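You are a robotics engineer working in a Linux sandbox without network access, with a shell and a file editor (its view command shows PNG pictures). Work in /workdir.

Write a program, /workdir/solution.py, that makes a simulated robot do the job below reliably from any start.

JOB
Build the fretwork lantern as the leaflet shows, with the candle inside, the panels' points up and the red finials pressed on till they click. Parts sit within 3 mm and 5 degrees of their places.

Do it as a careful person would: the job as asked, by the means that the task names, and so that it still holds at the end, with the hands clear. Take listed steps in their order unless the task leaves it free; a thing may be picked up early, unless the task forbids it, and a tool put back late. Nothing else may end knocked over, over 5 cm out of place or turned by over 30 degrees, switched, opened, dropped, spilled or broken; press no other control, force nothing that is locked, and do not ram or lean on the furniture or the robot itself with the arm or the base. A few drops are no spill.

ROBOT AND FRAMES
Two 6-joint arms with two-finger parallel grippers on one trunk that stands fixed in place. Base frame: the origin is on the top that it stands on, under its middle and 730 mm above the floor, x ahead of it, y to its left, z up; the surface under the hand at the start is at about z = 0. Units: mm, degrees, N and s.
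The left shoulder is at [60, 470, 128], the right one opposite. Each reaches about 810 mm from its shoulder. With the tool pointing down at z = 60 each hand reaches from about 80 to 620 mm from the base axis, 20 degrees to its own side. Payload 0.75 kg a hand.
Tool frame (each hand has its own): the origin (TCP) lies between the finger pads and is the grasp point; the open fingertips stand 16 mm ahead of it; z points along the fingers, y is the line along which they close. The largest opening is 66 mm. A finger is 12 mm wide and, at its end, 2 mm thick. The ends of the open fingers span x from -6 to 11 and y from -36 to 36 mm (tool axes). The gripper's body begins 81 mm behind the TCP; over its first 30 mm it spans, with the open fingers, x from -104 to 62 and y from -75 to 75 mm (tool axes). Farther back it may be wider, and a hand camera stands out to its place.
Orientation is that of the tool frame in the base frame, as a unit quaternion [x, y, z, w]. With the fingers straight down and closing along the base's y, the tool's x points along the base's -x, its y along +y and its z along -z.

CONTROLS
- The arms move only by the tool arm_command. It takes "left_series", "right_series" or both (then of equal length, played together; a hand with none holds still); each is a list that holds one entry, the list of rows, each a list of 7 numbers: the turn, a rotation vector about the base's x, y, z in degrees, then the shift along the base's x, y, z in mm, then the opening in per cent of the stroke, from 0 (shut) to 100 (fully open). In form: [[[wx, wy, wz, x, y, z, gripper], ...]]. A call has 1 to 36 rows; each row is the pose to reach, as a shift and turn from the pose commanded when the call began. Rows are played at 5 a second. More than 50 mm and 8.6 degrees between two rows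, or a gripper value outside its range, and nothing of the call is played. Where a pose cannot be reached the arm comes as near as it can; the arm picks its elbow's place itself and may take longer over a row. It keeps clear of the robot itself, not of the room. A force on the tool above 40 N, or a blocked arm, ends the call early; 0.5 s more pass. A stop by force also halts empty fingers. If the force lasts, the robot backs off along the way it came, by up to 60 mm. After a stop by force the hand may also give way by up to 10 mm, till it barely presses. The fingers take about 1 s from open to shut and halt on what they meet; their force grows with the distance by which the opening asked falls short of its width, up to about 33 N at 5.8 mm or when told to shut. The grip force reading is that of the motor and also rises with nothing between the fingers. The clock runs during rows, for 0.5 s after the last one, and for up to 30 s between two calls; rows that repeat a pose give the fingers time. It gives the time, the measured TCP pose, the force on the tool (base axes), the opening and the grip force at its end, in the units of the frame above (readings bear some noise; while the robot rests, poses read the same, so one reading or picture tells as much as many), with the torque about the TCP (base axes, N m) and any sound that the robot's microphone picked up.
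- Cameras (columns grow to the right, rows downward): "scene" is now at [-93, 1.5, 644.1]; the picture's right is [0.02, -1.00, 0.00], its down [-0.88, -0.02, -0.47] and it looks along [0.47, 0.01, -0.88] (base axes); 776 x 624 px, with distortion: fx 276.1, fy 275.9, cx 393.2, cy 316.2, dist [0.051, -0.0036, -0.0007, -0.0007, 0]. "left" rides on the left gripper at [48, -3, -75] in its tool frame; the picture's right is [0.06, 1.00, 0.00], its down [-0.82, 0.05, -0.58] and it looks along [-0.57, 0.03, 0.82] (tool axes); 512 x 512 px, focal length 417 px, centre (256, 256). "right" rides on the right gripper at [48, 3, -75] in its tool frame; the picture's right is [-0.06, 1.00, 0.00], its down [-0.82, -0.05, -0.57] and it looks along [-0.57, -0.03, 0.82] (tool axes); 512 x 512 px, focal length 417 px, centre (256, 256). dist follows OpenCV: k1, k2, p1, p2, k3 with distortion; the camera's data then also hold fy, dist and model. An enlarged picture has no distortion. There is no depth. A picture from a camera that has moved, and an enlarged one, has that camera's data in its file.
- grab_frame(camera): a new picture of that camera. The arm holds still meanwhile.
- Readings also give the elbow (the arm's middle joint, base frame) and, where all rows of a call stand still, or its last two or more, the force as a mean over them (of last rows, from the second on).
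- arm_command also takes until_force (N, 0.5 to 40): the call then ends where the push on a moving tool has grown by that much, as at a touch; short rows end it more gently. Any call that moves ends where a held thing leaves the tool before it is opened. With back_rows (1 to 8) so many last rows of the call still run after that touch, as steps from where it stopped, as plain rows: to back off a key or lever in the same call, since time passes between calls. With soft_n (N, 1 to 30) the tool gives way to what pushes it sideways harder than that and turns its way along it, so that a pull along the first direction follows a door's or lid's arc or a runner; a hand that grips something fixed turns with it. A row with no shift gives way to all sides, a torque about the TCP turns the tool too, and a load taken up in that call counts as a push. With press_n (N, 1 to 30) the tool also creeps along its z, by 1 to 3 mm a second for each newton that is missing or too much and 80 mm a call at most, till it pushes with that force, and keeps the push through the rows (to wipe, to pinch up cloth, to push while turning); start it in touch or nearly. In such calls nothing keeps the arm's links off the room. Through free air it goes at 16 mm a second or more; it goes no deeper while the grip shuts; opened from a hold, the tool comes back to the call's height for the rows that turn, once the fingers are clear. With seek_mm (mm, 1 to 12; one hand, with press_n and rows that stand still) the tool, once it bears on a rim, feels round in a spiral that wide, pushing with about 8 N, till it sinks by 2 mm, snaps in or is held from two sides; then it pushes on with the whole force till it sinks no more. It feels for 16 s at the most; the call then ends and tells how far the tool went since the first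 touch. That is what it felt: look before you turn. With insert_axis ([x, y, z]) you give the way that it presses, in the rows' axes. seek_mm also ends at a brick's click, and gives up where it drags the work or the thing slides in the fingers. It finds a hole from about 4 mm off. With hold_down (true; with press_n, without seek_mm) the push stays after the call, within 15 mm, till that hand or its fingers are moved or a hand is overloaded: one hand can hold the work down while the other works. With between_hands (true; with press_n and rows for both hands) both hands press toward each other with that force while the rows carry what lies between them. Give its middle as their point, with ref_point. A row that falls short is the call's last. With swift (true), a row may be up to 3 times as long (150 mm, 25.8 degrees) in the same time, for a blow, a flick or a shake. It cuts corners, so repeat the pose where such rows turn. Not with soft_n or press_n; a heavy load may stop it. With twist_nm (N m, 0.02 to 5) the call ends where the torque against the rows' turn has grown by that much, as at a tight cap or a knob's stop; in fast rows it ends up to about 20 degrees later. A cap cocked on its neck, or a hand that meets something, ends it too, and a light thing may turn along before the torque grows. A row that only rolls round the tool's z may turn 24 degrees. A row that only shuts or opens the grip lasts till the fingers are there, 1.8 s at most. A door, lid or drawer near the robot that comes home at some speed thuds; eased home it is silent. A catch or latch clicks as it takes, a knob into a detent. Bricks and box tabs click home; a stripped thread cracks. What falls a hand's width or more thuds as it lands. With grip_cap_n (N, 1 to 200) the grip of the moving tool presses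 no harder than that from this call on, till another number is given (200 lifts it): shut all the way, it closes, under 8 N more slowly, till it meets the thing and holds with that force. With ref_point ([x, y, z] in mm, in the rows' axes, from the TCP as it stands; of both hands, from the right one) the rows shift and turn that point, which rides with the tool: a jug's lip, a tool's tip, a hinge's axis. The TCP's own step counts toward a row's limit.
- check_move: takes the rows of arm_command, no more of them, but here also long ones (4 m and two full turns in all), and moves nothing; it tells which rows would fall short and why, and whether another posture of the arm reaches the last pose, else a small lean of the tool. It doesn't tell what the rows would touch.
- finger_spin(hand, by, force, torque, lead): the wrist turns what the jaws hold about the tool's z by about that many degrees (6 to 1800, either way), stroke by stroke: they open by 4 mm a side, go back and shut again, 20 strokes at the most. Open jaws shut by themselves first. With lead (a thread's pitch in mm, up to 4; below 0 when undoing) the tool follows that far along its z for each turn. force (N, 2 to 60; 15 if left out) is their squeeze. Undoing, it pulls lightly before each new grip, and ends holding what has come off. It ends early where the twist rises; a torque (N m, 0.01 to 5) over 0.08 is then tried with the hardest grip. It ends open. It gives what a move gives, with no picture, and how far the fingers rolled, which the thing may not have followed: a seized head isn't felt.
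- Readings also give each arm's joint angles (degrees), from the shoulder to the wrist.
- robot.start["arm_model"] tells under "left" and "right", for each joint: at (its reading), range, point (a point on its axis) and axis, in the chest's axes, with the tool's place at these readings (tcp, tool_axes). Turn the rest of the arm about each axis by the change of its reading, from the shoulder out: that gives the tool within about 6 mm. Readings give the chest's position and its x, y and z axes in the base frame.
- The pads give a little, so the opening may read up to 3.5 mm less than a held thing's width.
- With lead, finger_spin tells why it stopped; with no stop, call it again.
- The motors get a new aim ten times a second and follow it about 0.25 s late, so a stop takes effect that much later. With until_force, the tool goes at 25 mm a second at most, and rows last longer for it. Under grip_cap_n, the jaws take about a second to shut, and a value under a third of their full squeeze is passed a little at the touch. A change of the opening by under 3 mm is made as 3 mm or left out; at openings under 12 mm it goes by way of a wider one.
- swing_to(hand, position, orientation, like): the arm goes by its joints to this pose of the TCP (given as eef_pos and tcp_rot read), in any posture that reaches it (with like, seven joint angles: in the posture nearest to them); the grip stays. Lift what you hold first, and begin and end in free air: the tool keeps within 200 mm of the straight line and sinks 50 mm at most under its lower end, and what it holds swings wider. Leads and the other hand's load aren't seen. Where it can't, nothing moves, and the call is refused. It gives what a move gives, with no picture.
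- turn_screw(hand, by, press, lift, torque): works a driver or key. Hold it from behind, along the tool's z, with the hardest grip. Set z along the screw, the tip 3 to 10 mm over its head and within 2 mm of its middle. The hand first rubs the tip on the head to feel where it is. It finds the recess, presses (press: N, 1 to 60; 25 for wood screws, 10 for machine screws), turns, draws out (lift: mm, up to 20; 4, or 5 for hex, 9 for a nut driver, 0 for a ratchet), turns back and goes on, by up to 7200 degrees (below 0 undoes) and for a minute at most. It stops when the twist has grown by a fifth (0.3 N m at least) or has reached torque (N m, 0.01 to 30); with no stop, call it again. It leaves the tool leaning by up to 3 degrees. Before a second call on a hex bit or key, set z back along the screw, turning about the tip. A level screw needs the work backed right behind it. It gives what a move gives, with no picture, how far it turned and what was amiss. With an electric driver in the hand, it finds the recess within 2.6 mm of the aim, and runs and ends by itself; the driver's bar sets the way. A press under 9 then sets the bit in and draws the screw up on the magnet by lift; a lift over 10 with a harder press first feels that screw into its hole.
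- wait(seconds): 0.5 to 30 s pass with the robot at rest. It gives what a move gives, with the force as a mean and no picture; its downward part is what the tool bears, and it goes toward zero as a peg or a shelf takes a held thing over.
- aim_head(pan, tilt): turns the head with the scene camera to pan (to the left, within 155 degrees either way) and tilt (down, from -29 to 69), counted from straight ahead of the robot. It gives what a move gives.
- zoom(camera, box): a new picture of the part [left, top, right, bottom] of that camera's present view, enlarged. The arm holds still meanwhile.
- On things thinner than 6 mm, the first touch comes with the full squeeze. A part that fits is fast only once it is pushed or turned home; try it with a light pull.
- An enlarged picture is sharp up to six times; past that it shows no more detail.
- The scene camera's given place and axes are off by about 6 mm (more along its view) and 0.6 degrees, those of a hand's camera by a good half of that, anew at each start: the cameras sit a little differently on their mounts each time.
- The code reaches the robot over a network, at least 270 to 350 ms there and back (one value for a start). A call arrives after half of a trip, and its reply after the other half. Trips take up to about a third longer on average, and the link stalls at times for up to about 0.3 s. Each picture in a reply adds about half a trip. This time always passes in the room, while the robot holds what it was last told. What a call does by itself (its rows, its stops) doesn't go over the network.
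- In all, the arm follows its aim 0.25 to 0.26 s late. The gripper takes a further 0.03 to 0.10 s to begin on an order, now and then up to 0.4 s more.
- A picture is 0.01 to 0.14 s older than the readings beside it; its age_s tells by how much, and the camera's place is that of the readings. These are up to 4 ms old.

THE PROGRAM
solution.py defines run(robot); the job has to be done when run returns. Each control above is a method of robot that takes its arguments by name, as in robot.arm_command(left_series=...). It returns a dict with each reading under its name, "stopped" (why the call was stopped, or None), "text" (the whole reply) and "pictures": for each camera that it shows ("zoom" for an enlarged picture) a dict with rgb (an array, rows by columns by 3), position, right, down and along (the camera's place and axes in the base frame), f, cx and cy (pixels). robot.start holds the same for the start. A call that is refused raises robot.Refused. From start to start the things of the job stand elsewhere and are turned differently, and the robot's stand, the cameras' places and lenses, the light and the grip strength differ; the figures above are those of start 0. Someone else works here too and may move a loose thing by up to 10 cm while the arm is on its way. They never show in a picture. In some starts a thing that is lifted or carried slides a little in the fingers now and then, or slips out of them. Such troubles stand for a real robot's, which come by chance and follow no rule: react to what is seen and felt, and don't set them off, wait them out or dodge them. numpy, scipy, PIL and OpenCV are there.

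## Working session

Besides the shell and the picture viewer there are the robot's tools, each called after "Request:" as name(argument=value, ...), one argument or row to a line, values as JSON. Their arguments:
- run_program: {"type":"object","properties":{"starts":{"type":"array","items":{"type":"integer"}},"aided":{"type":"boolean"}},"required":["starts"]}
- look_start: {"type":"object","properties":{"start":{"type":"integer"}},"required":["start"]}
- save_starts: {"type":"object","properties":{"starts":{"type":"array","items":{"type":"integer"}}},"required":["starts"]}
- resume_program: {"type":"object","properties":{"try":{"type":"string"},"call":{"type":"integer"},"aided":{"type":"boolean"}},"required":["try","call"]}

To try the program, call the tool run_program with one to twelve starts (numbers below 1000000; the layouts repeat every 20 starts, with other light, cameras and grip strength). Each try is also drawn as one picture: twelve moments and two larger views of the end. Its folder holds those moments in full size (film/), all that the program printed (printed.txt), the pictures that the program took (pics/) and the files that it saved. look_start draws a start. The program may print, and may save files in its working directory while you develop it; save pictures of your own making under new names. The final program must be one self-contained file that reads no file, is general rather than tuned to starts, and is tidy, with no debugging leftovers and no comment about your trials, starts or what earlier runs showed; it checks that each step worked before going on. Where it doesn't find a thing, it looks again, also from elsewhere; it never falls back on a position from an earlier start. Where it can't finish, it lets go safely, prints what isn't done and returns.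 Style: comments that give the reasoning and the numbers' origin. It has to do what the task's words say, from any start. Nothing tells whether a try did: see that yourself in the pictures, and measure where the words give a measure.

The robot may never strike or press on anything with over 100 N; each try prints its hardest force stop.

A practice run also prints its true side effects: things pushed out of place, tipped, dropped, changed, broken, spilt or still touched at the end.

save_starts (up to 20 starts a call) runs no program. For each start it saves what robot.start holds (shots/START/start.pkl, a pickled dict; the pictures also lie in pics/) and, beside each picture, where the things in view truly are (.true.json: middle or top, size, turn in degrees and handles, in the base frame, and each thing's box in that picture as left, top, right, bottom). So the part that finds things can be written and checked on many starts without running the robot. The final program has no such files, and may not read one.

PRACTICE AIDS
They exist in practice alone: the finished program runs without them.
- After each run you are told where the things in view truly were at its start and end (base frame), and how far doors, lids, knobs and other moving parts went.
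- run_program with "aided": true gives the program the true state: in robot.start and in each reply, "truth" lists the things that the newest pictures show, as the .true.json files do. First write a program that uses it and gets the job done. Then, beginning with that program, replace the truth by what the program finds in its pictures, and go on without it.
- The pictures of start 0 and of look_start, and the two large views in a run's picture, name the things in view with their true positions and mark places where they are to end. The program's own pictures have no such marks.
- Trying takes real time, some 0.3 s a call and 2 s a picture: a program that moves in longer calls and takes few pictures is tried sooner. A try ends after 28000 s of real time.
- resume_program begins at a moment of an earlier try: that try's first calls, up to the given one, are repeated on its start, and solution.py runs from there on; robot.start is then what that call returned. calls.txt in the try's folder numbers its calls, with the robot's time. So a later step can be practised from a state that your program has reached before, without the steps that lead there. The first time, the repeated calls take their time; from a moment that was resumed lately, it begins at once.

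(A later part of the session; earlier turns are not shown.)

```bash
cd /workdir; sed -n 1,260p src/j_job.py
```

```text
# ----------------------------------------------------------------------------
# The job.
# ----------------------------------------------------------------------------
class Job(Table):
    GUIDES = {CANDLE: CUP, PANEL: POST, ROOF: POST, FINIAL: ROOF, COWL: ROOF}       # what each kind goes into
    RELAY = 4.0         # the price of setting a part down and taking it anew
    ELBOW_ROOM = 135.0  # loose parts nearer to the lantern's axis can't be taken once it stands

    def __init__(self, robot):
        super().__init__(robot)
        self.site, self.placed = None, False

    # -- where to build --
    @staticmethod
    def rise(kind):
        """How far above its seat a part is clear of the lantern."""
        return kind.entry + (PIN if kind is PANEL else 0) + 10

    def lift(self, thing):
        if self.built() and apart(thing.pose, self.foot.pose) < FOOT.radius and thing.pose[2, 3] > 12:
            return self.rise(thing.kind)
        return 28 if thing.rest.rack else 12

    @staticmethod
    def gaps(points, solids):
        """The room round each of these points."""
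        flat = points.reshape(-1, 3)
        return np.min([solid.distance(apply(inv(T), flat)) for solid, T in solids], axis=0).reshape(points.shape[:-1])

    def choose_site(self):
        """The place for the foot at which the arms can best bring every part to its seat."""
        sites = [frame([x, y, 0], rot_z(a)) for x in range(130, 350, 15) for y in range(-150, 200, 15)
                 for a in range(0, 90, 15)]
        sites = np.array([self.foot.pose] + sites)
        small = [thing for thing in self.loose() if thing.kind.round]
        rim = np.array([(x, y, 10, 1) for x in range(-64, 65, 16) for y in range(-64, 65, 16)])
        room = self.gaps((rim @ sites.transpose(0, 2, 1))[..., :3], self.solids(but=small + [self.foot])).min(axis=1)
        room[0] = 30.0
        sites, price = sites[room > 8], np.maximum(25 - room[room > 8], 0) / 10
        price[1:] += self.RELAY / 2
        for thing in small:
            price += self.RELAY / 2 * np.array([self.in_the_way(thing, site) for site in sites])
        for kind in (POST, PANEL, ROOF, FINIAL, COWL, CUP):
            sources = [handling(self.arms, kind, [thing.pose], self.lift(thing))[0] for thing in self.loose(kind)]
            for seat in kind.seats if sources else []:
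                there = handling(self.arms, kind, sites @ seat, self.rise(kind))
                relayed = there.min(axis=1) + (self.RELAY / 2 if kind.standing else np.inf)
                direct = [(there + here - here.min()).min(axis=1) if np.isfinite(here.min()) else relayed
                          for here in sources]
                price += np.minimum(direct, relayed).mean(axis=0) * (1.0 if kind.standing is None else 0.5)
            sites, price = (k[np.argsort(price)[:300]] for k in (sites, price))
        # The head should see every panel's face, not its edge.
        sight = np.degrees(np.arctan2(*(sites[:, :2, 3] - self.head.eye[:2]).T[::-1]))
        price += np.maximum(25 - np.abs(wrap([yaw_of(site) for site in sites] - sight, 90)), 0) / 10
        self.site = sites[price.argmin()]
        log('site', brief(self.site), round(price.min(), 1), 'foot', brief(self.foot.pose))  # dev

    def in_the_way(self, thing, site):
        if thing.kind in (CUP, CANDLE):         # these are taken while the foot is still bare
            return np.abs(apply(inv(site), thing.pose[:3, 3])[:2]).max() < 64 + thing.kind.radius + 14
        return apart(thing.pose, site) < self.ELBOW_ROOM + thing.kind.radius

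    # -- bringing parts --
    def plan(self, thing, goals, rise, holds=None):
        return make_plan(self.ready, self.solids(but=[thing]), thing, self.lift(thing), goals, rise, holds)

    def free_spots(self, thing):
        """Poses in which a thing can stand out of the lantern's way, each with a price for being cramped or far."""
        kind, site = thing.kind, self.foot.pose if self.built() else self.site
        spots = np.array([frame([x, y, 0], rot_z(a)) for x in range(110, 440, 20) for y in range(-340, 341, 20)
                          for a in ([0] if kind.round else [0, 30, 60])])
        room = self.gaps(spots[:, :3, 3] + 10 * UP, self.solids(but=[thing])) - kind.radius
        far = lengths(spots[:, :3, 3] - site[:3, 3]) > self.ELBOW_ROOM + kind.radius + 10
        free = (room > 15) & (far | (thing is self.foot))
        spots = spots[free]
        return spots, np.maximum(50 - room[free], 0) / 15 + lengths(spots[:, :3, 3] - thing.pose[:3, 3]) / 400

    def onward(self, kind, poses, goals, rise):
        """The price of bringing a part from each of these poses to one of goals."""
        return (handling(self.arms, kind, poses, 12) + handling(self.arms, kind, goals, rise).min(axis=0)).min(axis=1)

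    def plan_relay(self, thing, goals, rise):
        """A plan that stands a thing on a free spot from which it can be brought to one of goals,
        at the cost of both moves."""
        kind = thing.kind
        if kind.standing is None:
            return None
        spots, price = self.free_spots(thing)
        there = handling(self.ready, kind, spots, 12)
        price += (there + handling(self.ready, kind, [thing.pose], self.lift(thing))).min(axis=1)
        price += self.onward(kind, spots, goals, rise)
        best = None
        for k in np.argsort(price)[:5]:
            first = np.isfinite(price[k]) and self.plan(thing, [spots[k]], 12)
            stood = Thing(kind, spots[k], kind.standing)
            second = first and make_plan(self.arms, self.solids(but=[thing]), stood, 12, goals, rise)
            if second:
                first.cost += second.cost + self.RELAY
                best = first if best is None or first.cost < best.cost else best
        return best

    def plan_righting(self, thing, goals, rise):
        """For a thing that has tumbled: a plan to let go of it so nearly upright that it stands,
        or else lying so that it can be brought to one of goals. One grasp turns it by 100 degrees at the most."""
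        kind = thing.kind
        spots, price = self.free_spots(thing)
        price += handling(self.ready, kind, spots, 12).min(axis=1)
        price += np.maximum(90 - self.gaps(spots[:, :3, 3] + 10 * UP, self.solids(but=[thing])), 0) / 20
        spots, holds = spots[np.argsort(price)[:60:10]], kind.holds + steep_holds(kind)
        for tilt in [*filter(kind.rights_itself, (0, 15, 30, 45)), 90]:
            poses = np.array([spot @ frame(R=rot_z(yaw)) @ kind.tipped(tilt) @ frame(R=rot_z(roll)) for spot in spots
                              for yaw in range(0, 360, 30) for roll in (QUARTERS if kind is POST else [0])])
            if tilt == 90:
                onward = self.onward(kind, poses, goals, rise)
                poses = poses[onward < onward.min() + 1]
            plan = len(poses) and self.plan(thing, poses, 12, holds)
            if plan:
                return plan
        return None

    def fetch(self, things, goals, rise):
        """Takes one of the things in a grasp that serves for one of goals, by way of a free spot if need be."""
        for thing in things:
            if not thing.sure:
                self.examine(thing)
        for _ in range(7):
            direct = list(filter(None, (self.plan(thing, goals, rise) for thing in things)))
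            plans = direct.copy()
            if all(plan.cost > 2 * self.RELAY for plan in direct):
                plans += filter(None, (self.plan_relay(thing, goals, rise) for thing in things))
            if not plans:
                plans += filter(None, (self.plan_righting(thing, goals, rise) for thing in things if thing.tumbled))
            if not plans:
                raise Trouble(f"neither arm can bring the {things[0].kind.name} to its place")
            plan = min(plans, key=lambda p: p.cost)
            log(plan.thing.kind.name, 'direct' if plan in direct else 'RELAY', plan.arm.name, round(plan.cost, 1), 'lean', round(180 - tilt_of(plan.grasp)), brief(plan.thing.pose @ plan.turn), brief(plan.goal))  # dev
            if self.take(plan, self.lift(plan.thing)):
                if plan in direct:
                    return plan.arm
                self.set_down(plan.arm, plan.goal)
        raise Trouble(f"the {things[0].kind.name} can't be got hold of")

    def station(self, arm, goals, rise):
        """Of the held part's poses at goals, the best one for the way that it is held now."""
        kind = arm.load.kind
        goal = best_station(Room(arm, self.solids(), kind.opening), kind, goals, inv(arm.hold), rise, held=True)[1]
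        if goal is None:
            raise Trouble(f"the {kind.name} can't be put in its place as it is held")
        return goal

    def clear_site(self):
        for _ in range(12):
            thing = next((t for t in self.loose() if t.kind.round and self.in_the_way(t, self.site)), None)
            if thing is None:
                return
            goals = shifted(self.site @ thing.kind.seats, thing.kind.proud * UP)
            plan = self.plan_relay(thing, goals, self.rise(thing.kind))
            if plan is None:
                return
            log(thing.kind.name, 'ASIDE', plan.arm.name, round(plan.cost, 1), 'lean', round(180 - tilt_of(plan.grasp)), brief(plan.thing.pose @ plan.turn), brief(plan.goal))  # dev
            if self.take(plan, self.lift(thing)):
                self.set_down(plan.arm, plan.goal)

    def on_site(self, within):
        """Whether the foot is within so many millimetres, and as many degrees, of its site."""
        turn = wrap(yaw_of(self.foot.pose) - yaw_of(self.site), 90)
        return apart(self.foot.pose, self.site) < within and abs(turn) < within and tilt_of(self.foot.pose) < 4

    def place_foot(self):
        """Clears the site and brings the foot there; and again if someone moves the foot while it is bare."""
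        self.needed(FOOT)
        if self.built() or self.placed and self.on_site(20):
            return
        if self.busy and self.busy.load is not self.foot:
            self.put_back(self.busy)
        if not self.busy:
            self.clear_site()
        if self.busy or not self.on_site(6):
            arm = self.busy or self.fetch([self.foot], [self.site], 12)
            self.set_down(arm, self.station(arm, [self.site], 12))
        self.calibrate_all()
        self.hunt_all()
        self.placed = True

    # -- putting parts in --
    def guides(self, kind, place):
        return [g for g in self.built(self.GUIDES.get(kind, FOOT)) if apart(g.place, place) < 70]

    def post_lookout(self, arm, kind, place):
        """Brings the other hand's camera to where it sees the held part from the side. The hand's own camera
        looks along the pads, and can hardly tell how a part has swung between them."""
        other = next((other for other in self.ready if other is not arm), None)
        if other is None or self.lookout:
            return
        mouth = shifted(self.foot.pose @ place, (kind.entry + 2) * UP)
        marks, across = apply(mouth, np.vstack([kind.tips, kind.core])), arm.tool[:3, 1]
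        weights = np.r_[np.full(len(kind.tips), 1 / len(kind.tips)), np.full(len(kind.core), 1 / len(kind.core))]
        screens = self.solids() + arm.solids(arm.readings(shifted(arm.tool, (mouth - arm.carried)[:3, 3])))
        room = self.room(other, also=arm.solids(arm.readings(shifted(arm.tool, -self.rise(kind) * UP))))

        def price(q):
            eye = other.camera_at(q)[:3, 3]
            return (strain(other, other.tool_at(q), 0) / 4 - 2 * abs(unit(mouth[:3, 3] - eye) @ across)
                    + weights @ hidden(eye, marks, screens, 0.0))

        choice = other.viewpoints([mouth[:3, 3] - 0.5 * kind.entry * UP], 280, 440, self.rng)[:200]
        choice = [q for q in sorted(choice, key=price)[:40] if np.isfinite(price(q)) and room.at(q, 50.0) >= 50.0]
        if choice:
            q = min(choice, key=lambda q: price(q) + weights @ hidden(self.head.eye, marks, other.solids(q), 5.0) / 2)
            log('   lookout', round(price(q), 2), (other.camera_at(q) - mouth)[:3, 3], len(choice))  # dev
            self.go(other, q)
            self.lookout = other

    def watch(self, arm, kind, place):
        """Pictures from the hand, the lookout and the head, which tell how the lantern stands.
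        What is left of each camera's error is taken out by fitting the lantern in its picture."""
        parts = [part for part in self.built() if KIT.index(part.kind) < KIT.index(kind) and not part.kind.round]
        lantern, others = self.lantern(parts), self.solids(but=[self.foot] + parts)
        point = apply(self.foot.pose @ place, 0.5 * kind.entry * UP)
        views = [arm.look(), self.head_shot(point)]
        if self.lookout:
            views.insert(1, self.lookout.look(point))
            views[1].screens += arm.solids()
        if arm.load:
            arm.load.pose = arm.carried
            others += arm.load.solids()
        fit = fit_pose(views[-1:], lantern, self.foot.pose, [1.5, 1.5, 0.03, 0.02, 0.02, 1.0], others, tries=500)
        if fit.support > 0.6 and fit.count > 40:
            self.put(self.foot, upright(shifted(fit.pose, -fit.pose[2, 3] * UP)))
        sigma = [0.7, 0.7, 0.5, 0.1, 0.1, 0.15]
        fits = [fit_pose([view], lantern, self.foot.pose, sigma, others, tries=400) for view in views]
        found = [(view, fit) for view, fit in zip(views, fits) if fit.support > 0.55 and fit.count > 20]
        if not found:
            raise Trouble("the lantern isn't where it was")
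        if self.lookout: log('      reg', *['%.2f/%d %s' % (f.support, f.count, difference(f.pose, self.foot.pose)[:3]) for f in fits])  # dev
        for view, fit in found:
            view.correct(self.foot.pose @ inv(fit.pose))
        return views

    def mouth(self, views, kind, place):
        """A part's pose as it first touches its place, allowing for how the parts that guide it stand just now."""
        T, guides = shifted(place, kind.entry * UP), self.guides(kind, place)
        if guides:
            points = np.array([[*(g.place if g.kind is POST else T)[:2, 3], T[2, 3]] for g in guides])
            moved = []
            for guide, point in zip(guides, points):
                fit = self.fit(views, guide, [guide.pose], [0.4, 0.4, 0.1, 0.4, 0.4, 0.1 if guide.kind.round else 0.8])
                seat = inv(self.foot.pose) @ fit.pose if fit.support > 0.7 else guide.seat
                moved.append(apply(seat @ inv(guide.place), point) - point)
            levers = points - T[:3, 3]
            turn = np.cross(levers, moved)[:, 2].sum() / ((levers ** 2).sum() + 1.0)
            T = nudged(T, np.r_[np.mean(moved, axis=0)[:2], 0, 0, 0, np.degrees(turn)])
            log('      guides', np.array(moved)[:, :2].ravel())  # dev
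        return self.foot.pose @ T

    def take_aim(self, arm, place, turn):
        """Looks at the held part and at its place. Returns its pose as it first touches that, how far each of its
        tips is from there, and where the arm's readings put it, less where it is seen."""
```

```bash
cd /workdir; sed -n 261,510p src/j_job.py
```

```text
        thing, kind = arm.load, arm.load.kind
        views = self.watch(arm, kind, place)
        self.see_load(arm, views, 0.5)
        mouth = self.mouth(views, kind, place) @ turn
        tips = apply(thing.pose, kind.tips)
        return mouth, tips - apply(mouth, kind.tips), (apply(arm.carried, kind.tips) - tips).mean(axis=0)

    def enter(self, arm, place, turn):
        """Gets the held part's tips into their holes. The arm lands within about half a millimetre of its aim, which
        is all the play there is, so it touches down lightly, looks, and tries again with the miss taken out.
        Returns where the arm's readings put the part, less where it is seen."""
        kind = arm.load.kind
        thing = arm.load  # dev
        middle, bias, planned = kind.tips.mean(axis=0), np.zeros(3), arm.hold
        for attempt in range(10):
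            if attempt == (0 if kind is PANEL else 3):
                self.post_lookout(arm, kind, place)
            mouth, miss, offset = self.take_aim(arm, place, turn)
            log('   aim', attempt, 'miss', miss.mean(axis=0), 'turn', difference(thing.pose, mouth)[3:], 'reg', offset)  # dev
            if norm(difference(arm.hold, planned)[3:]) > 8:
                raise Trouble(f"the {kind.name} has swung round in the fingers")
            T = shifted(mouth, offset + bias) @ inv(arm.hold)
            if attempt == 0 and kind is PANEL:          # there are only 2 mm between its ends and the pins
                arm.settle(shifted(T, (PIN + 6) * UP), apply(arm.hold, middle), within=1.0, tries=2)
            arm.slide(shifted(T, 5 * UP), pace=4)
            arm.settle(shifted(T, 5 * UP), apply(arm.hold, middle), within=0.7, tries=2)
            for push in (4.5, 7.5, 10.5):       # the joints may also stick short of their aim, with nothing touched
                arm.slide(shifted(T, -push * UP), pace=1.5, free=False)
                if arm.tool[2, 3] - T[2, 3] < -2.8 or arm.pressure > 1.5:
                    break
            mouth, miss, offset = self.take_aim(arm, place, turn)
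            log('   try', attempt + 1, 'miss', miss.mean(axis=0), round(miss[:, 2].max(), 1), 'turn', difference(thing.pose, mouth)[3:], 'F', arm.reply[arm.name + '_wrist_force'], 'reg', offset)  # dev
            if miss[:, 2].max() < -2.0 and norm(miss.mean(axis=0)[:2]) < 2.5:
                return offset
            bias -= 0.4 * np.clip(miss.mean(axis=0), -1.5, 1.5) * (1, 1, 0)
            arm.slide(shifted(arm.tool, (5 - min(miss[:, 2].min(), 0)) * UP), pace=3, free=False)
        raise Trouble(f"the {kind.name} won't go into its place")

    def lower(self, arm, place, goal):
        """Lowers the part to the goal in stages, each checked, and leans on it with 5 to 10 N if it sticks.
        The soft arm presses with about 0.7 N for each millimetre by which its aim lies beyond."""
        thing, kind = arm.load, arm.load.kind
        for stage in np.r_[np.arange(arm.carried[2, 3] - goal[2, 3] - 14, 10, -28), 0]:
            near = stage + (4.0 if stage else 2.0 + kind.proud)
            for push in (0.0 if stage else 3.0, 8.0, 14.0):
                arm.slide(shifted(goal, (stage - push) * UP) @ inv(arm.hold), pace=3, free=False)
                log('   lower', round(stage), push, difference(arm.carried, goal), arm.reply[arm.name + '_wrist_force'])  # dev
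                if arm.carried[2, 3] - goal[2, 3] < near:
                    break
                self.see_load(arm, self.watch(arm, kind, place), 0.5)       # it may only have slid in the fingers
                log('   looked', difference(thing.pose, self.foot.pose @ place)[:3], round(tilt_of(thing.pose), 1))  # dev
                if apart(thing.pose, self.foot.pose @ place) > 4 or tilt_of(thing.pose) > 5:
                    raise Trouble(f"the {kind.name} has caught on something")
                if thing.pose[2, 3] - place[2, 3] < near:
                    break
            else:
                if stage or thing.pose[2, 3] - place[2, 3] > 0.3 * kind.entry:      # else it will drop home by itself
                    raise Trouble(f"the {kind.name} sticks on its way in")

    def bring(self, kind, place):
        """Fetches a part, lowers it into its place and lets go of it."""
        goals, rise = [shifted(self.foot.pose @ place, kind.proud * UP)], self.rise(kind) - kind.proud
        arm = self.busy or self.fetch(self.needed(kind), goals, rise)
        thing, goal = arm.load, self.station(arm, goals, rise)
        turn = inv(goals[0]) @ goal
        self.go(arm, arm.joints_for(shifted(goal, rise * UP) @ inv(arm.hold)))
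        arm.snapped = False
        offset = self.enter(arm, place, turn)
        self.lower(arm, place, shifted(self.foot.pose @ place @ turn, offset))
        thing.place = thing.seat = place
        thing.done = kind is FINIAL and arm.snapped
        self.leave(arm)
        return thing

    def sits(self, thing):
        """Looks whether a part sits in its place: in the hand's and the head's picture together,
        or else in either alone, since the two may disagree by a millimetre."""
        kind, place = thing.kind, thing.place
        views = self.watch(min(self.arms, key=lambda arm: apart(arm.tool, self.foot.pose)), kind, place)
        middle, sigma = kind.core.mean(axis=0), [1.0, 1.0, 1.0, 0.7, 0.7, 0.1 if kind.round else 1.0]
        for some, enough in ((views, 0.8), (views[1:], 0.7), (views[:1], 0.7)):
            fit = self.fit(some, thing, [shifted(self.foot.pose @ place, kind.proud * UP)], sigma)
            seat = inv(self.foot.pose) @ fit.pose
            log('   left at', round(fit.support, 2), fit.count, difference(seat, place), len(some))  # dev
            if (fit.support > enough and fit.count > 25 and tilt_of(seat) < 4
                    and norm(apply(seat, middle) - apply(place, middle)) < 3.0 + kind.proud):
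                thing.pose, thing.seat = fit.pose, seat
                return True
        return False

    def press_on(self, finial):
        """Presses a finial on with the end of the shut fingers, since it would slide in their grip.
        It clicks at 10 to 20 N."""
        ways = []
        for arm, lean in itertools.product(self.ready, (0, 10, -10, 20, -20, 30, -30)):
            R, point = pointing(0, lean), TIP + (5.5 * np.sign(lean), 0, 0)         # the end's lowest point
            touch = frame(FINIAL_HEIGHT * UP - R @ point, R)
            room = Room(arm, self.solids(but=[finial]), 0.0)
            price, pose = best_station(room, FINIAL, [upright(finial.pose)], touch, 15)
            if pose is not None:
                ways.append((price + (lean / 10) ** 2 + apart(arm.tool, pose) / 200, arm, point, pose @ touch))
        if not ways:
            raise Trouble("neither arm can press on the finial")
        _, arm, point, T = min(ways, key=lambda way: way[0])
        self.use(arm)
        self.go(arm, arm.joints_for(shifted(T, 15 * UP)), opening=0.0)
        arm.snapped = False
        arm.slide(shifted(T, 5 * UP), pace=4)
        arm.settle(shifted(T, 5 * UP), point, within=1.0, tries=3)
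        arm.slide(T, pace=2, free=False)
        for force in range(9, 37, 3):
            arm.bear(arm.readings(T), point, force)
            log('   press', arm.name, force, apply(arm.tool, point) - apply(T, point), difference(arm.tool, T)[3:], arm.reply[arm.name + '_wrist_force'])  # dev
            if arm.snapped or arm.pressure > 27:      # the robot stops at 40 N
                break
        finial.done = arm.snapped
        arm.bear(arm.readings(T), point, 0)
        arm.draw_back(20)
        if not finial.done:
            raise Trouble("the finial didn't click")

    def install(self, kind, place):
        """Fills a place; tried again, it goes on from where it got to."""
        self.place_foot()
        thing = next((part for part in self.built(kind) if np.allclose(part.place, place)), None)
        thing = thing or self.bring(kind, place)
        if not thing.done and not self.sits(thing):
            self.use(None)          # the hand may have been in the head's way
            if not self.sits(thing):
                view = self.head_shot(thing.pose[:3, 3])
                thing.pose = self.fit([view], thing, [thing.pose], [2, 2, 5, 3, 3, 2], 2500).pose
                thing.seat = thing.place = None
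                raise Trouble(f"the {kind.name} doesn't sit in its place")
        if kind is FINIAL and not thing.done:
            self.press_on(thing)
        thing.done = True

    # -- when things go wrong --
    def put_back(self, arm):
        """Stands the held thing on a free spot, or lowers it into the rack that it came from, and lets go."""
        thing, kind = arm.load, arm.load.kind
        if not thing.rest.rack:
            spots, price = self.free_spots(thing)
            goals = spots[np.argsort(price)[:40]] @ kind.tipped(0)
            goal = best_station(Room(arm, self.solids(), kind.opening), kind, goals, inv(arm.hold), 12, held=True)[1]
            return self.set_down(arm, thing.home if goal is None else goal)
        home = self.station(arm, [thing.home], 28)
        self.go(arm, arm.joints_for(shifted(home, 30 * UP) @ inv(arm.hold)))
        for aside in ((0, 0), (0, 0), (1.5, 0), (-1.5, 0), (0, 1), (0, -1), (3, 0), (-3, 0)):
            self.see_load(arm, [arm.look()], 0.5)
            above = shifted(home @ frame([*aside, 0]), 24 * UP) @ inv(arm.hold)
            arm.settle(above, apply(arm.hold, kind.tips.mean(axis=0)), within=0.7, tries=3)
            arm.slide(shifted(above, -27 * UP), pace=3, free=False)
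            if arm.carried[2, 3] - home[2, 3] < 6:
                return self.leave(arm)
            arm.slide(above, pace=4, free=False)
        raise Trouble(f"the {kind.name} won't go back into its rack")

    def recover(self):
        """Takes stock: what the fingers still hold, and where everything else is."""
        for arm in self.arms:
            arm.relax()
            if arm.load and arm.opening < min(0.4 * arm.load.kind.width, 3.0):
                self.forget(arm.load)
                arm.load = arm.hold = None
            if not arm.load and arm.asked == 0:
                arm.grip(min(arm.opening + 14, Arm.STROKE))
                arm.draw_back(BACK_OFF)
            if arm.load and self.built() and apart(arm.carried, self.foot.pose) < FOOT.radius:
                kind = arm.load.kind        # it may be pushing the lantern aside or tipping it
                clear = shifted(arm.tool, max(kind.seats[0][2, 3] + self.rise(kind) - arm.carried[2, 3], 0) * UP)
                if arm.joints_for(clear, margin=-1.0) is not None:
                    arm.slide(clear, pace=3, free=False)
        self.locate()

    def insist(self, step, *arguments):
        """Tries a step till it works, eight times at the most. Returns whether it did.
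        A part that has failed twice in one grasp is put back, to be taken anew."""
        for attempt in range(8):
            try:
                if attempt:
                    self.recover()
                if self.busy and attempt % 2 == 0:
                    self.put_back(self.busy)
                step(*arguments)
                checkpoint(self, step.__name__ + str(len(self.built())))  # dev
                return True
            except (Trouble, self.robot.Refused, ValueError) as trouble:    # the last from a fit with nothing to go on
                print(f"Trouble: {trouble}.")
                log('TROUBLE', trouble if isinstance(trouble, Trouble) else __import__('traceback').format_exc())  # dev
        return False

    # -- the whole of it --
    def find_foot(self):
        self.survey()
        self.needed(FOOT)
        self.calibrate_all()

    def find_kit(self):
        self.survey()
        self.hunt_all()
        self.choose_site()

    def unfilled(self, kind):
        filled = [part.place for part in self.built(kind) if part.done]
        return [place for place in kind.seats if not any(np.allclose(place, other) for other in filled)]

    def build(self):
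        for step in (self.find_foot, self.find_kit, self.place_foot):
            if step.__name__ in self.__dict__.setdefault('steps', []): continue  # dev
            self.steps.append(step.__name__)  # dev
            if not self.insist(step):
                return
        for kind in KIT[1:]:
            for place in self.unfilled(kind):
                if not self.insist(self.install, kind, place):
                    return

    def lay_down(self, arm):
        """Lowers the held thing to a free spot of the table, just as it hangs, and lets go."""
        spots, price = self.free_spots(arm.load)
        hanging = frame(R=arm.carried[:3, :3])
        hanging[2, 3] = -apply(hanging, arm.load.kind.cloud)[:, 2].min()
        goal = self.station(arm, spots[np.argsort(price)[:60]] @ hanging, 12)
        self.go(arm, arm.joints_for(shifted(goal, 12 * UP) @ inv(arm.hold)))
        arm.slide(shifted(goal, -2 * UP) @ inv(arm.hold), pace=3, free=False)
        self.leave(arm)

    def finish(self):
        """Empties the hands and takes them clear."""
        for step in (self.put_back, self.lay_down, self.use):
            try:
                if self.busy or step == self.use:
                    step(self.busy)
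            except Trouble as trouble:
                print(f"Trouble: {trouble}.")
        left = [f"{kind.name} ({len(self.unfilled(kind))})" for kind in KIT[1:] if self.unfilled(kind)]
        print("Not yet built in: " + ", ".join(left) if left else "The lantern is built.")


def run(robot):
    job = Job(robot)
    try:
        job.build()
    finally:
        job.finish()
```

```bash
cd /workdir; cat src/c_parts.py; cat dev/lg; cat dev/common.py dev/t_run.py; cat dev/t_reach.py
```

```text
# ----------------------------------------------------------------------------
# The kit's parts, measured in close-up pictures. Each part's origin is the middle of the
# face that it stands on; a post's is the middle of its shoulder, above the tenon.
# ----------------------------------------------------------------------------
PITCH = 46.0            # from the lantern's axis to a post's, along each side
FOOT_TOP = 22.0
RECESS_RADIUS, RECESS_DEPTH = 23.45, 4.8
TENON, POST_BODY, PIN = 16.0, 105.0, 21.0
PANEL_HALF, PANEL_HEIGHT = 40.5, 104.0
ROOF_THICK, ROOF_HOLE = 10.0, 26.4
FINIAL_HEIGHT = 24.0
CORNERS = square(PITCH)


def make_foot():
    s = Shape()
    s.outline(square(63.55), FOOT_TOP - 0.45, step=6, weight=0.5)
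    s.outline(square(63.7), 0.45, step=8, weight=0.3)
    for corner in CORNERS:
        s.outline(square(6.05, corner)[::-1], FOOT_TOP, step=2, kind=Shape.RIM)
    s.circle(RECESS_RADIUS, FOOT_TOP, step=4, weight=0.7)
    s.add_solid(box((-63.5, 63.5), (-63.5, 63.5), (0.5, FOOT_TOP - 0.5)))
    return s


def make_post():
    """The grooves, 5 mm wide and deep, are in the faces towards -x and -y."""
    s = Shape()
    h, w, floor = 9.88, 2.5, -5.0       # the rounded corners show 0.1 mm inside the 20 mm square
    section = [(h, h), (-h, h), (-h, w), (floor, w), (floor, -w), (-h, -w), (-h, -h),
               (-w, -h), (-w, floor), (w, floor), (w, -h), (h, -h)]
    for z in (0.2, POST_BODY - 0.2):
        s.outline(section, z, step=1.5)
    for x, y in section:
        if max(abs(x), abs(y)) == h:
            s.line((x, y, 0), (x, y, POST_BODY), step=5)
    s.outline(square(6), -TENON, step=2)
    for x, y in square(6):
        s.line((x, y, -TENON), (x, y, 0))
    s.lathe([(3.5, POST_BODY - 1), (3.5, POST_BODY + PIN - 2), (2.0, POST_BODY + PIN)], creases=[2], step=1.5)
    for x, y in (((floor, h), (floor, h)), ((-h, h), (w, h)), ((w, h), (-h, h)), ((-h, -w), (-h, -w))):
        s.add_solid(box(x, y, (0.2, POST_BODY - 0.2)))
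    s.add_solid(box((-6, 6), (-6, 6), (-TENON, 0.2)))
    return s


def make_panel():
    s = Shape()
    rim = [(PANEL_HALF * i, 2 * j) for i, j in square(1)]
    for z in (0, PANEL_HEIGHT):
        for a, b in zip(rim, rim[1:] + rim[:1]):        # seen from above, only the short edges tell where it ends
            s.line((*a, z), (*b, z), step=3 if a[1] == b[1] else 0.5)
    for x, y in rim:
        s.line((x, y, 0), (x, y, PANEL_HEIGHT), step=4)
    s.add_solid(box((-PANEL_HALF, PANEL_HALF), (-2, 2), (0, PANEL_HEIGHT)))
    return s


def make_roof():
    s = Shape()
    s.outline(square(61.65), ROOF_THICK - 0.45, step=6, weight=0.5)
    s.outline(square(61.65), 0.45, step=8, weight=0.3)
    for corner in CORNERS:
        s.circle(4.05, ROOF_THICK, corner, step=1.5, kind=Shape.RIM)
    s.circle(ROOF_HOLE, ROOF_THICK, step=4)
    s.add_solid(box((-61.6, 61.6), (-61.6, 61.6), (0.5, ROOF_THICK - 0.5)))
    return s


def make_cup():
    s = Shape()
    s.lathe([(22.0, 0), (22.85, 1), (22.85, 14)], creases=[0, 2])
    s.circle(20.8, 14, step=2)
    return s


def make_candle():
    s = Shape()
    s.lathe([(17.4, 0), (18.85, 2), (18.85, 34.2), (16.5, 38)], creases=[0, 3])
    return s


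def make_finial():
    """Its glossy underside mirrors what it stands on."""
    s = Shape()
    s.lathe([(8.7, 0), (8.7, 3), (10.5, 4.7), (11, 6.8), (11, 16.3), (9.6, 20.8), (5.3, FINIAL_HEIGHT)],
            creases=[0], step=1.0, faint=(4.7, 6.8))
    return s


def make_cowl():
    s = Shape()
    s.lathe([(24.7, 0), (25.8, 2), (25.8, 7)], creases=[0], step=3)
    s.lathe([(30.95, 7), (30.95, 9), (24.3, 15.7), (16.9, 19.3), (7.5, 22)], creases=[1], step=3)
    s.lathe([(7.5, 20), (7.5, 36), (4, 39)], creases=[1, 2], step=1.5)
    return s


class Rest:
    """A way for a part to stand or lie: its pose, the yaws worth trying, how far off its height and its tilt may be,
    and the piece of rack round it, if any."""

    def __init__(self, R, z, yaws, height=0.8, tilt=1.0, rack=None):
        self.pose, self.yaws, self.rack = frame([0, 0, z], R), list(yaws), rack
        turn = 0.5 * (self.yaws[1] - self.yaws[0]) if len(self.yaws) > 1 else 0.1
        self.sigma = [4.0, 4.0, height, tilt, tilt, turn]


class Kind:
    """What is known of one sort of part.

    tone is its colour against the table's: the logarithms of red to green, of blue to green, and of red.
    core are points spread through its body. rests begin with the one that the kit is laid out in.
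    turns are the turns about its axis that leave it the same.
    holds are the ways to take it, and it is width wide between the fingers; waist is the height at which
    it can be pinched from any side.
    seats are its places in the foot's frame. Its tips come to them first, entry before it is home,
    and the fingers let go of it proud above them.
    """

    def __init__(self, name, shape, tone, core, rests, turns, holds, width, seats, entry,
                 tips=((0, 0, 0),), proud=0.0, waist=None):
        self.name, self.shape, self.tone, self.core = name, shape, np.float32(tone), np.array(core)
        self.rests, self.turns, self.holds, self.width, self.waist = rests, list(turns), holds, width, waist
        self.seats, self.entry, self.tips, self.proud = seats, entry, np.array(tips, float), proud
        self.count, self.round = len(seats), len(self.turns) > 4
        self.opening = width + 14.0         # the fingers pass 7 mm from it on either side
        self.cloud = np.vstack([solid.surface(7.0) for solid, _ in shape.solids])
        self.radius = lengths(self.cloud[:, :2]).max()
        self.standing = next((rest for rest in rests if np.allclose(rest.pose, frame())), None)
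        # A part that has fallen may also lean on something.
        if self.round:
            self.leanings = [Rest(T[:3, :3], T[2, 3] + 2, range(0, 360, 45), 4.0, 12.0)
                             for T in map(self.tipped, range(30, 180, 30))]
        else:
            self.leanings = [Rest(rest.pose[:3, :3], rest.pose[2, 3] + 8, rest.yaws, 8.0, 8.0)
                             for rest in rests if not rest.rack]

    def tipped(self, tilt):
        """The part's pose on the table, tipped over by so many degrees."""
        return frame(-(self.cloud @ rot_y(tilt)[2]).min() * UP, rot_y(tilt))

    def rights_itself(self, tilt):
        """Whether the part falls back on its base when it is let go of at this tilt, with 3 mm to spare."""
        points, middle = self.cloud @ rot_y(tilt).T, rot_y(tilt) @ self.core.mean(axis=0)
        return tilt == 0 or points[points[:, 2].argmin(), 0] > middle[0] + 3


FLAT, ON_SIDE, ON_HEAD = np.eye(3), rot_y(90), rot_y(180)
QUARTERS, TWELFTHS, ALL_ROUND = range(0, 360, 90), range(0, 360, 30), range(0, 360, 15)
LEANS = (0, 10, -10, 20, -20, 30, -30, 38, -38, 45, -45, 51, 56)    # beyond these the hand meets the table
EAVES = FOOT_TOP + POST_BODY
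PLATE = np.vstack([ring(34, 0, n=8), [(*c, 0) for c in square(55) + [(56, 0), (0, 56), (-56, 0), (0, -56)]]])


def four(*place):
    return [frame(R=rot_z(a)) @ frame(place) for a in QUARTERS]


def reaching(point, bearings=(0,), leans=LEANS, price=0.0):
    """Holds in which the fingertips reach to a point of the part, with the hand's camera at these bearings.
    They reach as far down as they can, since a part may slide in the fingers."""
    return [(point, bearing, lean, price + (lean / 22) ** 2) for lean in leans for bearing in bearings]


# The foot and the roof are wider than the fingers open, so they are pinched between their edge and their hole.
FOOT = Kind("foot", make_foot(), (0.46, -0.28, 0.3), PLATE + 20 * UP,
            rests=[Rest(FLAT, 0, range(0, 90, 10), height=2.5)], turns=QUARTERS,
            holds=reaching((0, (64 + RECESS_RADIUS) / 2, FOOT_TOP - 4.0), (0, 180), LEANS[:7]),
            width=64 - RECESS_RADIUS, seats=[frame()], entry=0.0)
CUP = Kind("cup", make_cup(), (0.42, -0.76, 0.1), np.vstack([ring(17, 7, n=8), ring(7, 4, n=4)]),
           rests=[Rest(FLAT, 0, [0]), Rest(ON_SIDE, 23, TWELFTHS), Rest(ON_HEAD, 14, [0])], turns=ALL_ROUND,
           holds=reaching((0, 0, 6.0)), width=46.0, waist=7.0,
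           seats=[frame([0, 0, FOOT_TOP - RECESS_DEPTH])], entry=RECESS_DEPTH, proud=1.5)
CANDLE = Kind("candle", make_candle(), (0.58, -0.6, 0.6), np.vstack([ring(13, z, n=6) for z in (6, 32)]),
              rests=[Rest(FLAT, 0, [0]), Rest(ON_SIDE, 19, TWELFTHS), Rest(ON_HEAD, 39, [0], 2.0, 4.0)],
              turns=ALL_ROUND, holds=reaching((0, 0, 17.0)), width=38.0, waist=19.0,
              seats=[frame([0, 0, FOOT_TOP - RECESS_DEPTH + 3])], entry=11.0)
POST = Kind("post", make_post(), (0.23, -0.17, 0.38),
            [(x, y, z) for z in (5, 35, 70, 100) for x, y in square(6.5)] + [(0, 0, 115)],
            rests=[Rest(FLAT, 20, TWELFTHS, rack=box((-27, 27), (-27, 27), (-20, -0.5)))]
            + [Rest(ON_SIDE @ rot_z(a), 10, range(0, 360, 15)) for a in QUARTERS]
            + [Rest(FLAT, TENON, TWELFTHS)],
            turns=[0], holds=reaching((0, 0, 76.0), QUARTERS), width=20.0, waist=70.0,
            seats=four(PITCH, PITCH, FOOT_TOP), entry=TENON, tips=[(0, 0, -TENON)])
# A panel stands in its rack with the point of its fretwork up. Its holds are those that fit between two posts.
PANEL = Kind("panel", make_panel(), (0.4, -0.29, -0.4), [(x, 0, z) for x in (-35, 0, 35) for z in (25, 50, 75, 99)],
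             rests=[Rest(FLAT, 4, range(0, 180, 12), 1.5, 2.0, rack=box((-51, 51), (-28, 28), (-4, 16))),
                    Rest(rot_x(90), 2, range(0, 360, 12))], turns=(0, 180),
             holds=reaching((-15, 0, 72.0), leans=(0, -10, -20)) + reaching((-15, 0, 60.0), leans=[-10], price=0.1)
             + reaching((-15, 0, 82.0), leans=(-20, -30, -38), price=0.5)
             + reaching((-4, 0, 72.0), leans=[10], price=0.5),
             width=4.0, seats=four(0, PITCH, FOOT_TOP), entry=POST_BODY, tips=[(-PANEL_HALF, 0, 0), (PANEL_HALF, 0, 0)])
ROOF = Kind("roof", make_roof(), (0.46, -0.28, 0.3), PLATE + 8 * UP,
            rests=[Rest(FLAT, 12, range(0, 90, 10), 3.0, 2.0, rack=box((-50, 50), (-50, 50), (-12, -7))),
                   Rest(FLAT, 0, range(0, 90, 10), 4.0, 4.0)], turns=QUARTERS,
            holds=[hold for z, price in ((-3.0, 0), (1.5, 2))
                   for hold in reaching((0, (62 + ROOF_HOLE) / 2, z), (0, 180), LEANS[:7], price)],
            width=62 - ROOF_HOLE, seats=[frame([0, 0, EAVES])], entry=PIN, tips=[(*c, 0) for c in CORNERS])
FINIAL = Kind("finial", make_finial(), (1.2, 0.17, 0.35), np.vstack([ring(6, z, n=4) for z in (6, 17)]),
              rests=[Rest(FLAT, 0, [0]), Rest(ON_SIDE, 11, TWELFTHS), Rest(ON_HEAD, 24, [0])], turns=ALL_ROUND,
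              holds=reaching((0, 0, 2.5)), width=22.0, waist=11.0,
              seats=four(PITCH, PITCH, EAVES + ROOF_THICK), entry=PIN - ROOF_THICK, proud=1.8)
COWL = Kind("cowl", make_cowl(), (0.35, -0.62, 0.1), np.vstack([ring(24, 10, n=8), ring(13, 17, n=4), [(0, 0, 30)]]),
            rests=[Rest(FLAT, 0, [0]), Rest(rot_y(131), 29.5, TWELFTHS, 1.5, 3.0)],      # upset, on knob and rim
            turns=ALL_ROUND, holds=reaching((0, 0, 22.0)), width=15.0, waist=32.0,
            seats=[frame([0, 0, EAVES + ROOF_THICK - 7])], entry=7.0)
KIT = (FOOT, CUP, CANDLE, POST, PANEL, ROOF, FINIAL, COWL)      # in the leaflet's order
#!/bin/bash
# lg RUN START from to [all]: log lines between call numbers
f=/workdir/runs/$1_start$2/log.txt
awk -v a=${3:-0} -v b=${4:-99999} '$1>=a && $1<=b' $f | { if [ -z "$5" ]; then grep -v "settle\|guides\|found\|checkpoint"; else cat; fi; } | sed -E 's/ +/ /g; s/\[ /[/g' | cut -c1-200
# ---- development helpers ----
import pickle,time,sys,os
np.set_printoptions(precision=2,suppress=True,linewidth=200)
class Counted:
    def __init__(s,robot,n=0): s.__dict__.update(r=robot,n=n,start=robot.start,Refused=robot.Refused,clock=0.)
    def __getattr__(s,k):
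        def call(**a):
            s.n+=1; r=getattr(s.r,k)(**a); s.clock=r.get('clock',s.clock)
            odd=[l for l in r['text'].split('\n') if not l.startswith(('left_','right_','chest','head','clock','left joints allow','right joints allow','stops so far'))] if k not in('zoom','grab_frame') else []
            if odd or r['stopped']: log('   !',k,r['stopped'],odd)
            s.last=r
            return r
        return call
ROBOT=[None]
def log(*a):
    with open('log.txt','a') as f: print('%d %.0f'%(ROBOT[0].n,ROBOT[0].clock),*a,file=f)
class Pk(pickle.Pickler):
    def persistent_id(s,o):
        if isinstance(o,Counted): return 'robot'
        if isinstance(o,Kind): return o.name
        if isinstance(o,Rest): return [(k.name,i) for k in KIT for i,r in enumerate(k.rests+k.leanings) if r is o][0]
        if isinstance(o,type) and o.__name__ in globals() and globals()[o.__name__] is o: return '#'+o.__name__
class Un(pickle.Unpickler):
    def persistent_load(s,i):
        K={k.name:k for k in KIT}
        return ROBOT[0] if i=='robot' else (K[i[0]].rests+K[i[0]].leanings)[i[1]] if isinstance(i,tuple) else globals()[i[1:]] if i[0]=='#' else K[i]
def checkpoint(job,name):
    with open('cp_%s.pkl'%name,'wb') as f: Pk(f).dump((ROBOT[0].n,job))
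    log('checkpoint',name)
def begin(robot,cls):
    ROBOT[0]=Counted(robot)
    if robot.start['clock']>0:
        n,job=Un(open(open('/workdir/dev/resume.txt').read().strip(),'rb')).load(); ROBOT[0].n=n
        return job
    return cls(ROBOT[0])
def brief(T): return np.r_[T[:3,3],to_rotvec(T[:3,:3])].round(1).tolist()
_overview=overview
def overview(robot):
    v=_overview(robot); pickle.dump(dict(rgb=cv2.imencode('.png',v.rgb)[1],position=v.pose[:3,3],right=v.pose[:3,0],down=v.pose[:3,1],along=v.pose[:3,2],f=v.f,cx=v.centre[0]+.5,cy=v.centre[1]+.5),open('ov%d.pkl'%ROBOT[0].n,'wb')); return v
_fit_pose=fit_pose
FITS=[]
_vi=View.__init__
def _v(self,p):
    _vi(self,p); self.n=ROBOT[0].n
View.__init__=_v
DRAW=[True]
def fit_pose(views,shape,guess,sigma,others=(),tries=1500):
    f=_fit_pose(views,shape,guess,sigma,others,tries)
    if views[0].rgb.shape[1]<1000:
        name=next((k.name for k in KIT if k.shape is shape),'lantern'); each=[]
        for v in views:
            m=Matches(v,shape,f.pose,others,np.eye(6)*1e-3)
            if not m.count: each.append('-'); continue
            hit=((np.abs(m.offset)<2*np.hypot(.55,.1*m.scale)[:,None])&(m.strength>.25)).any(axis=1)
            each.append('%d:%d/%d'%(v.n,hit.sum(),m.count))
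            if not DRAW[0] or (name=='lantern' and np.ndim(sigma)==1 and sigma[2]<.1): continue
            if not hasattr(v,'drawn'): v.drawn=cv2.resize(v.rgb,None,fx=1.5,fy=1.5,interpolation=cv2.INTER_CUBIC)
            for u,h in zip(m.uv,hit): cv2.circle(v.drawn,tuple(int(x) for x in np.round(((u+.5)*1.5-.5)*16)),16,(0,255,255) if h else (255,0,255),-1,cv2.LINE_AA,4)
            os.makedirs('fit',exist_ok=True); cv2.imwrite('fit/%04d.jpg'%v.n,v.drawn[...,::-1])
        with open('fits.txt','a') as o: print(views[0].n,name,'%.2f'%f.support,*each,'moved',difference(f.pose,guess),'sd',f.sigma,file=o)
    return f
_play=Arm.play
def _p(self,aims):
    try: _play(self,aims)
    finally:
        with open('plays.txt','a') as f: print(ROBOT[0].n,self.side,*self.aim.round(3),*self.q.round(3),*self.reply[self.name+'_wrist_force'],*self.reply[self.name+'_torque'],file=f)
Arm.play=_p
def run(robot):
    job=begin(robot,Job)
    try: job.build()
    finally:
        job.finish(); log('END cpu',time.process_time())
def run(robot):
    print(robot.start["arm_model"]["right"])
    arms={n:Arm(robot,n) for n in("left","right")}
    def ask(n,T):
        a=arms[n]; start=frame(robot.start[n+"_eef_pos"],Rotation.from_quat(robot.start[n+"_tcp_rot"]).as_matrix())
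        row=np.r_[np.roll(difference(T,start),3),50].tolist()
        try: t=robot.check_move(**{n+"_series":[[row]]})["text"]
        except robot.Refused as e: t='REFUSED '+str(e)
        print(n,T[:3,3].round(),T[:3,2].round(2),a.readings(T).round(),t[:420].replace('\n',' | '))
    for yaw,lean in ((180,0),(90,0),(180,30),(200,45),(200,56),(150,45),(90,45)):
        ask("right",frame([-69,-99,25],pointing(yaw,lean)))
    for yaw,lean in ((90,0),(180,0),(180,30),(180,45)):
        ask("right",frame([10,-275,25],pointing(yaw,lean)))
    for p,yaw,lean in (((23,234),128,0),((23,234),-52,0),((85,226),38,0),((85,226),218,0),((85,226),218,15),((31,296),38,0),((93,288),128,0)):
        ask("left",frame([*p,35],pointing(yaw,lean)))
```

```bash
cd /workdir; ls runs/042_start63 | head -40; grep -n "finial\|TROUBLE\|checkpoint" runs/042_start63/log.txt | cut -c1-260 | tail -30
```

```text
calls.txt
cp_find_foot0.pkl
cp_find_kit0.pkl
cp_install1.pkl
cp_install10.pkl
cp_install11.pkl
cp_install12.pkl
cp_install13.pkl
cp_install14.pkl
cp_install2.pkl
cp_install3.pkl
cp_install4.pkl
cp_install5.pkl
cp_install6.pkl
cp_install7.pkl
cp_install8.pkl
cp_install9.pkl
cp_place_foot0.pkl
film
film.png
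fit
fits.txt
log.txt
ov13.pkl
ov51.pkl
ov530.pkl
ov541.pkl
ov552.pkl
ov563.pkl
ov574.pkl
ov585.pkl
ov596.pkl
pics
plays.txt
printed.txt
solution.py
34:51 129    found finial 0 [78.9, -83.6, -0.2, 0.0, -0.1, 0.0]
35:51 129    found finial 0 [24.5, -75.6, -0.3, 0.0, -0.2, 0.0]
37:51 129 checkpoint find_kit0
45:81 218 checkpoint place_foot0
56:102 258 checkpoint install1
70:125 302 checkpoint install2
81:147 353 checkpoint install3
101:188 426 checkpoint install4
113:210 468 checkpoint install5
125:234 521 checkpoint install6
147:264 596 checkpoint install7
170:297 677 checkpoint install8
193:330 757 checkpoint install9
226:374 860 checkpoint install10
240:397 916 checkpoint install11
241:397 916 finial direct right 0.9 lean 10 [103.2, -230.3, -0.3, -0.5, -0.5, -15.0] [282.9, -14.2, 138.8, 0.0, 0.0, 134.6]
259:430 994 checkpoint install12
260:430 994 finial direct right 2.7 lean 30 [94.0, -332.2, -0.4, -0.8, -0.0, 60.0] [307.0, 74.7, 138.8, 0.0, 0.0, -74.7]
282:470 1083 checkpoint install13
283:470 1083 finial direct right 2.8 lean 30 [78.9, -83.6, -0.2, 0.1, -0.1, -15.0] [219.5, 99.0, 138.8, 0.0, 0.0, -60.6]
307:510 1180 checkpoint install14
308:510 1180 finial direct right 6.7 lean 51 [24.5, -75.6, -0.3, -0.3, -0.1, 165.0] [195.8, 10.0, 138.8, 0.0, 0.0, 105.6]
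312:518 1202 TROUBLE the right arm was stopped: out of reach
314:532 1219 TROUBLE the right arm was stopped: out of reach
316:543 1229 TROUBLE the right arm was stopped: out of reach
318:554 1239 TROUBLE the right arm was stopped: out of reach
320:565 1250 TROUBLE the right arm was stopped: out of reach
322:576 1259 TROUBLE the right arm was stopped: out of reach
324:587 1269 TROUBLE the right arm was stopped: out of reach
326:598 1278 TROUBLE the right arm was stopped: out of reach
```

```bash
cd /workdir; sed -n 307,316p runs/042_start63/log.txt | cut -c1-700; awk '$1>=511 && $1<=533' runs/042_start63/plays.txt; sed -n 512,534p runs/042_start63/calls.txt | cut -c1-400; cat dev/layouts.py | head -30; python3 dev/layouts.py 2>/dev/null | head -80
```

```text
510 1180 checkpoint install14
510 1180 finial direct right 6.7 lean 51 [24.5, -75.6, -0.3, -0.3, -0.1, 165.0] [195.8, 10.0, 138.8, 0.0, 0.0, 105.6]
514 1194    seen 0.98 [-1.37  1.   -1.1   0.05 -0.16  0.  ]
516 1200       settle [ 0.56  0.22 -0.6 ] [ 0.01 -0.01 -0.3 ] [-0.08  0.03  0.12  0.2  -0.21 -0.07]
518 1202    ! arm_command None ["right hand out of reach, approached as far as the arm can: row 3 (row 3: the arm would meet the robot's body; short by 6.0 mm and 0.0 degrees)"]
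518 1202 TROUBLE the right arm was stopped: out of reach
532 1219    ! arm_command None ["right hand out of reach, approached as far as the arm can: row 1 (row 1: the arm would meet the robot's body; short by 11.0 mm and 1.0 degrees)"]
532 1219 TROUBLE the right arm was stopped: out of reach
543 1229    ! arm_command None ["right hand out of reach, approached as far as the arm can: row 1 (row 1: the arm would meet the robot's body; short by 12.0 mm and 1.0 degrees)"]
543 1229 TROUBLE the right arm was stopped: out of reach
511 -1 9.373 -31.954 111.965 3.455 98.946 13.541 9.818 -31.787 112.455 3.3 98.9 14.0 0.5 0.1 1.3 -0.02 0.01 0.0
513 1 65.974 20.507 113.729 56.693 66.6 -128.91 66.105 21.503 114.062 56.3 66.6 -128.8 -0.4 -0.4 -1.1 -0.05 0.03 -0.02
515 1 68.244 21.446 114.865 59.343 63.679 -130.232 68.294 22.221 115.231 58.8 63.4 -130.2 0.0 -1.5 0.7 0.02 -0.03 0.02
516 1 71.219 23.624 115.515 62.337 60.725 -131.682 71.199 24.478 115.998 62.1 60.4 -131.7 -0.8 -1.9 -0.1 0.03 0.03 -0.02
517 1 71.179 23.635 115.565 62.446 60.591 -131.716 71.209 24.457 116.004 62.1 60.5 -131.7 -0.6 -1.5 0.5 0.03 -0.07 -0.05
518 1 71.183 23.363 114.868 61.546 61.291 -130.316 71.203 24.206 115.3 61.2 61.1 -130.3 -0.4 -0.4 -2.1 0.04 -0.02 -0.04
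519 -1 9.411 -31.996 111.954 3.407 98.955 13.575 9.766 -31.755 112.59 3.3 99.0 14.1 -0.7 -0.4 -0.6 0.01 -0.03 0.01
520 -1 9.358 -31.965 112.088 3.407 99.055 13.675 9.743 -31.783 112.608 3.3 99.0 14.1 -1.1 0.4 0.1 -0.02 -0.03 0.03
521 -1 9.366 -30.152 102.071 3.403 107.25 13.686 9.481 -29.689 102.934 3.4 107.3 14.0 0.2 0.7 -1.1 -0.06 -0.06 0.02
522 1 71.183 23.363 114.868 61.546 61.291 -130.316 71.21 24.043 115.175 61.2 61.1 -130.3 0.1 1.0 -1.9 0.04 -0.02 -0.01
523 -1 9.089 -31.339 112.102 3.534 98.918 13.194 9.456 -31.676 112.528 3.5 99.1 13.2 -0.9 -0.4 1.0 -0.02 0.0 0.05
532 1 71.212 23.057 114.573 61.246 61.691 -129.716 71.232 23.9 115.005 60.9 61.5 -129.7 -1.1 -1.2 -0.9 0.01 -0.06 0.0
533 -1 9.049 -31.414 112.089 3.572 99.017 13.086 9.388 -31.563 112.61 3.5 99.1 13.2 -0.1 -0.6 0.3 -0.02 0.02 0.0
512 1192.7 s arm_command
513 1194.0 s arm_command
514 1194.3 s grab_frame
515 1196.8 s arm_command
516 1199.5 s arm_command
517 1200.8 s arm_command
518 1202.3 s arm_command
519 1203.6 s arm_command
520 1204.9 s arm_command
521 1207.8 s arm_command
522 1209.1 s arm_command
523 1211.6 s arm_command
524 1212.0 s grab_frame
525 1212.6 s zoom
526 1213.2 s zoom
527 1213.8 s zoom
528 1214.3 s zoom
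529 1215.0 s zoom
530 1215.6 s zoom
531 1217.5 s swing_to
532 1218.7 s arm_command
533 1220.0 s arm_command
534 1221.3 s arm_command
exec(open('/workdir/dev/load.py').read())
ims=[]
for s in range(20):
    im=np.full((330,420,3),235,np.uint8)
    P=lambda p:(int(210-p[1]*.36),int(255-p[0]*.4*.9))
    for y in (470,-470): cv2.circle(im,P((60,y)),int(118*.36),(120,120,120),1); cv2.circle(im,P((60,y)),int(465*.36),(200,200,200),1)
    cv2.circle(im,P((0,0)),16,(120,120,120),1)
    for t in truths(s):
        n=t['name']; c=t['centre']; 
        col=(200,0,0) if 'finial' in n else (255,140,0) if 'candle' in n and 'cup' not in n else (160,140,0) if 'brass' in n else (100,60,20) if 'foot' in n else (0,0,200) if 'roof' in n else (0,120,0)
        if any(k in n for k in ('foot','roof','panel','post')):
            h=(64,64) if 'foot' in n else (62,62) if 'roof' in n else (40,2) if 'panel' in n else (10,10)
            pts=np.array([P(np.array(c[:2])+rot_z(t['yaw'])[:2,:2]@(np.array(h)*k)) for k in square(1)]); cv2.polylines(im,[pts],True,col,1)
        else: cv2.circle(im,P(c),int(.36*(11 if 'finial' in n else 31 if 'cowl' in n else 21)),col,-1 if 'cup' not in n else 1)
    cv2.putText(im,str(s),(5,20),0,.6,(0,0,0),1); cv2.rectangle(im,(0,0),(419,329),(0,0,0),1); ims.append(im[50:])
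    cv2.putText(ims[-1],str(s),(5,20),0,.6,(0,0,0),1)
save('/tmp/m.png',ims,4)
```

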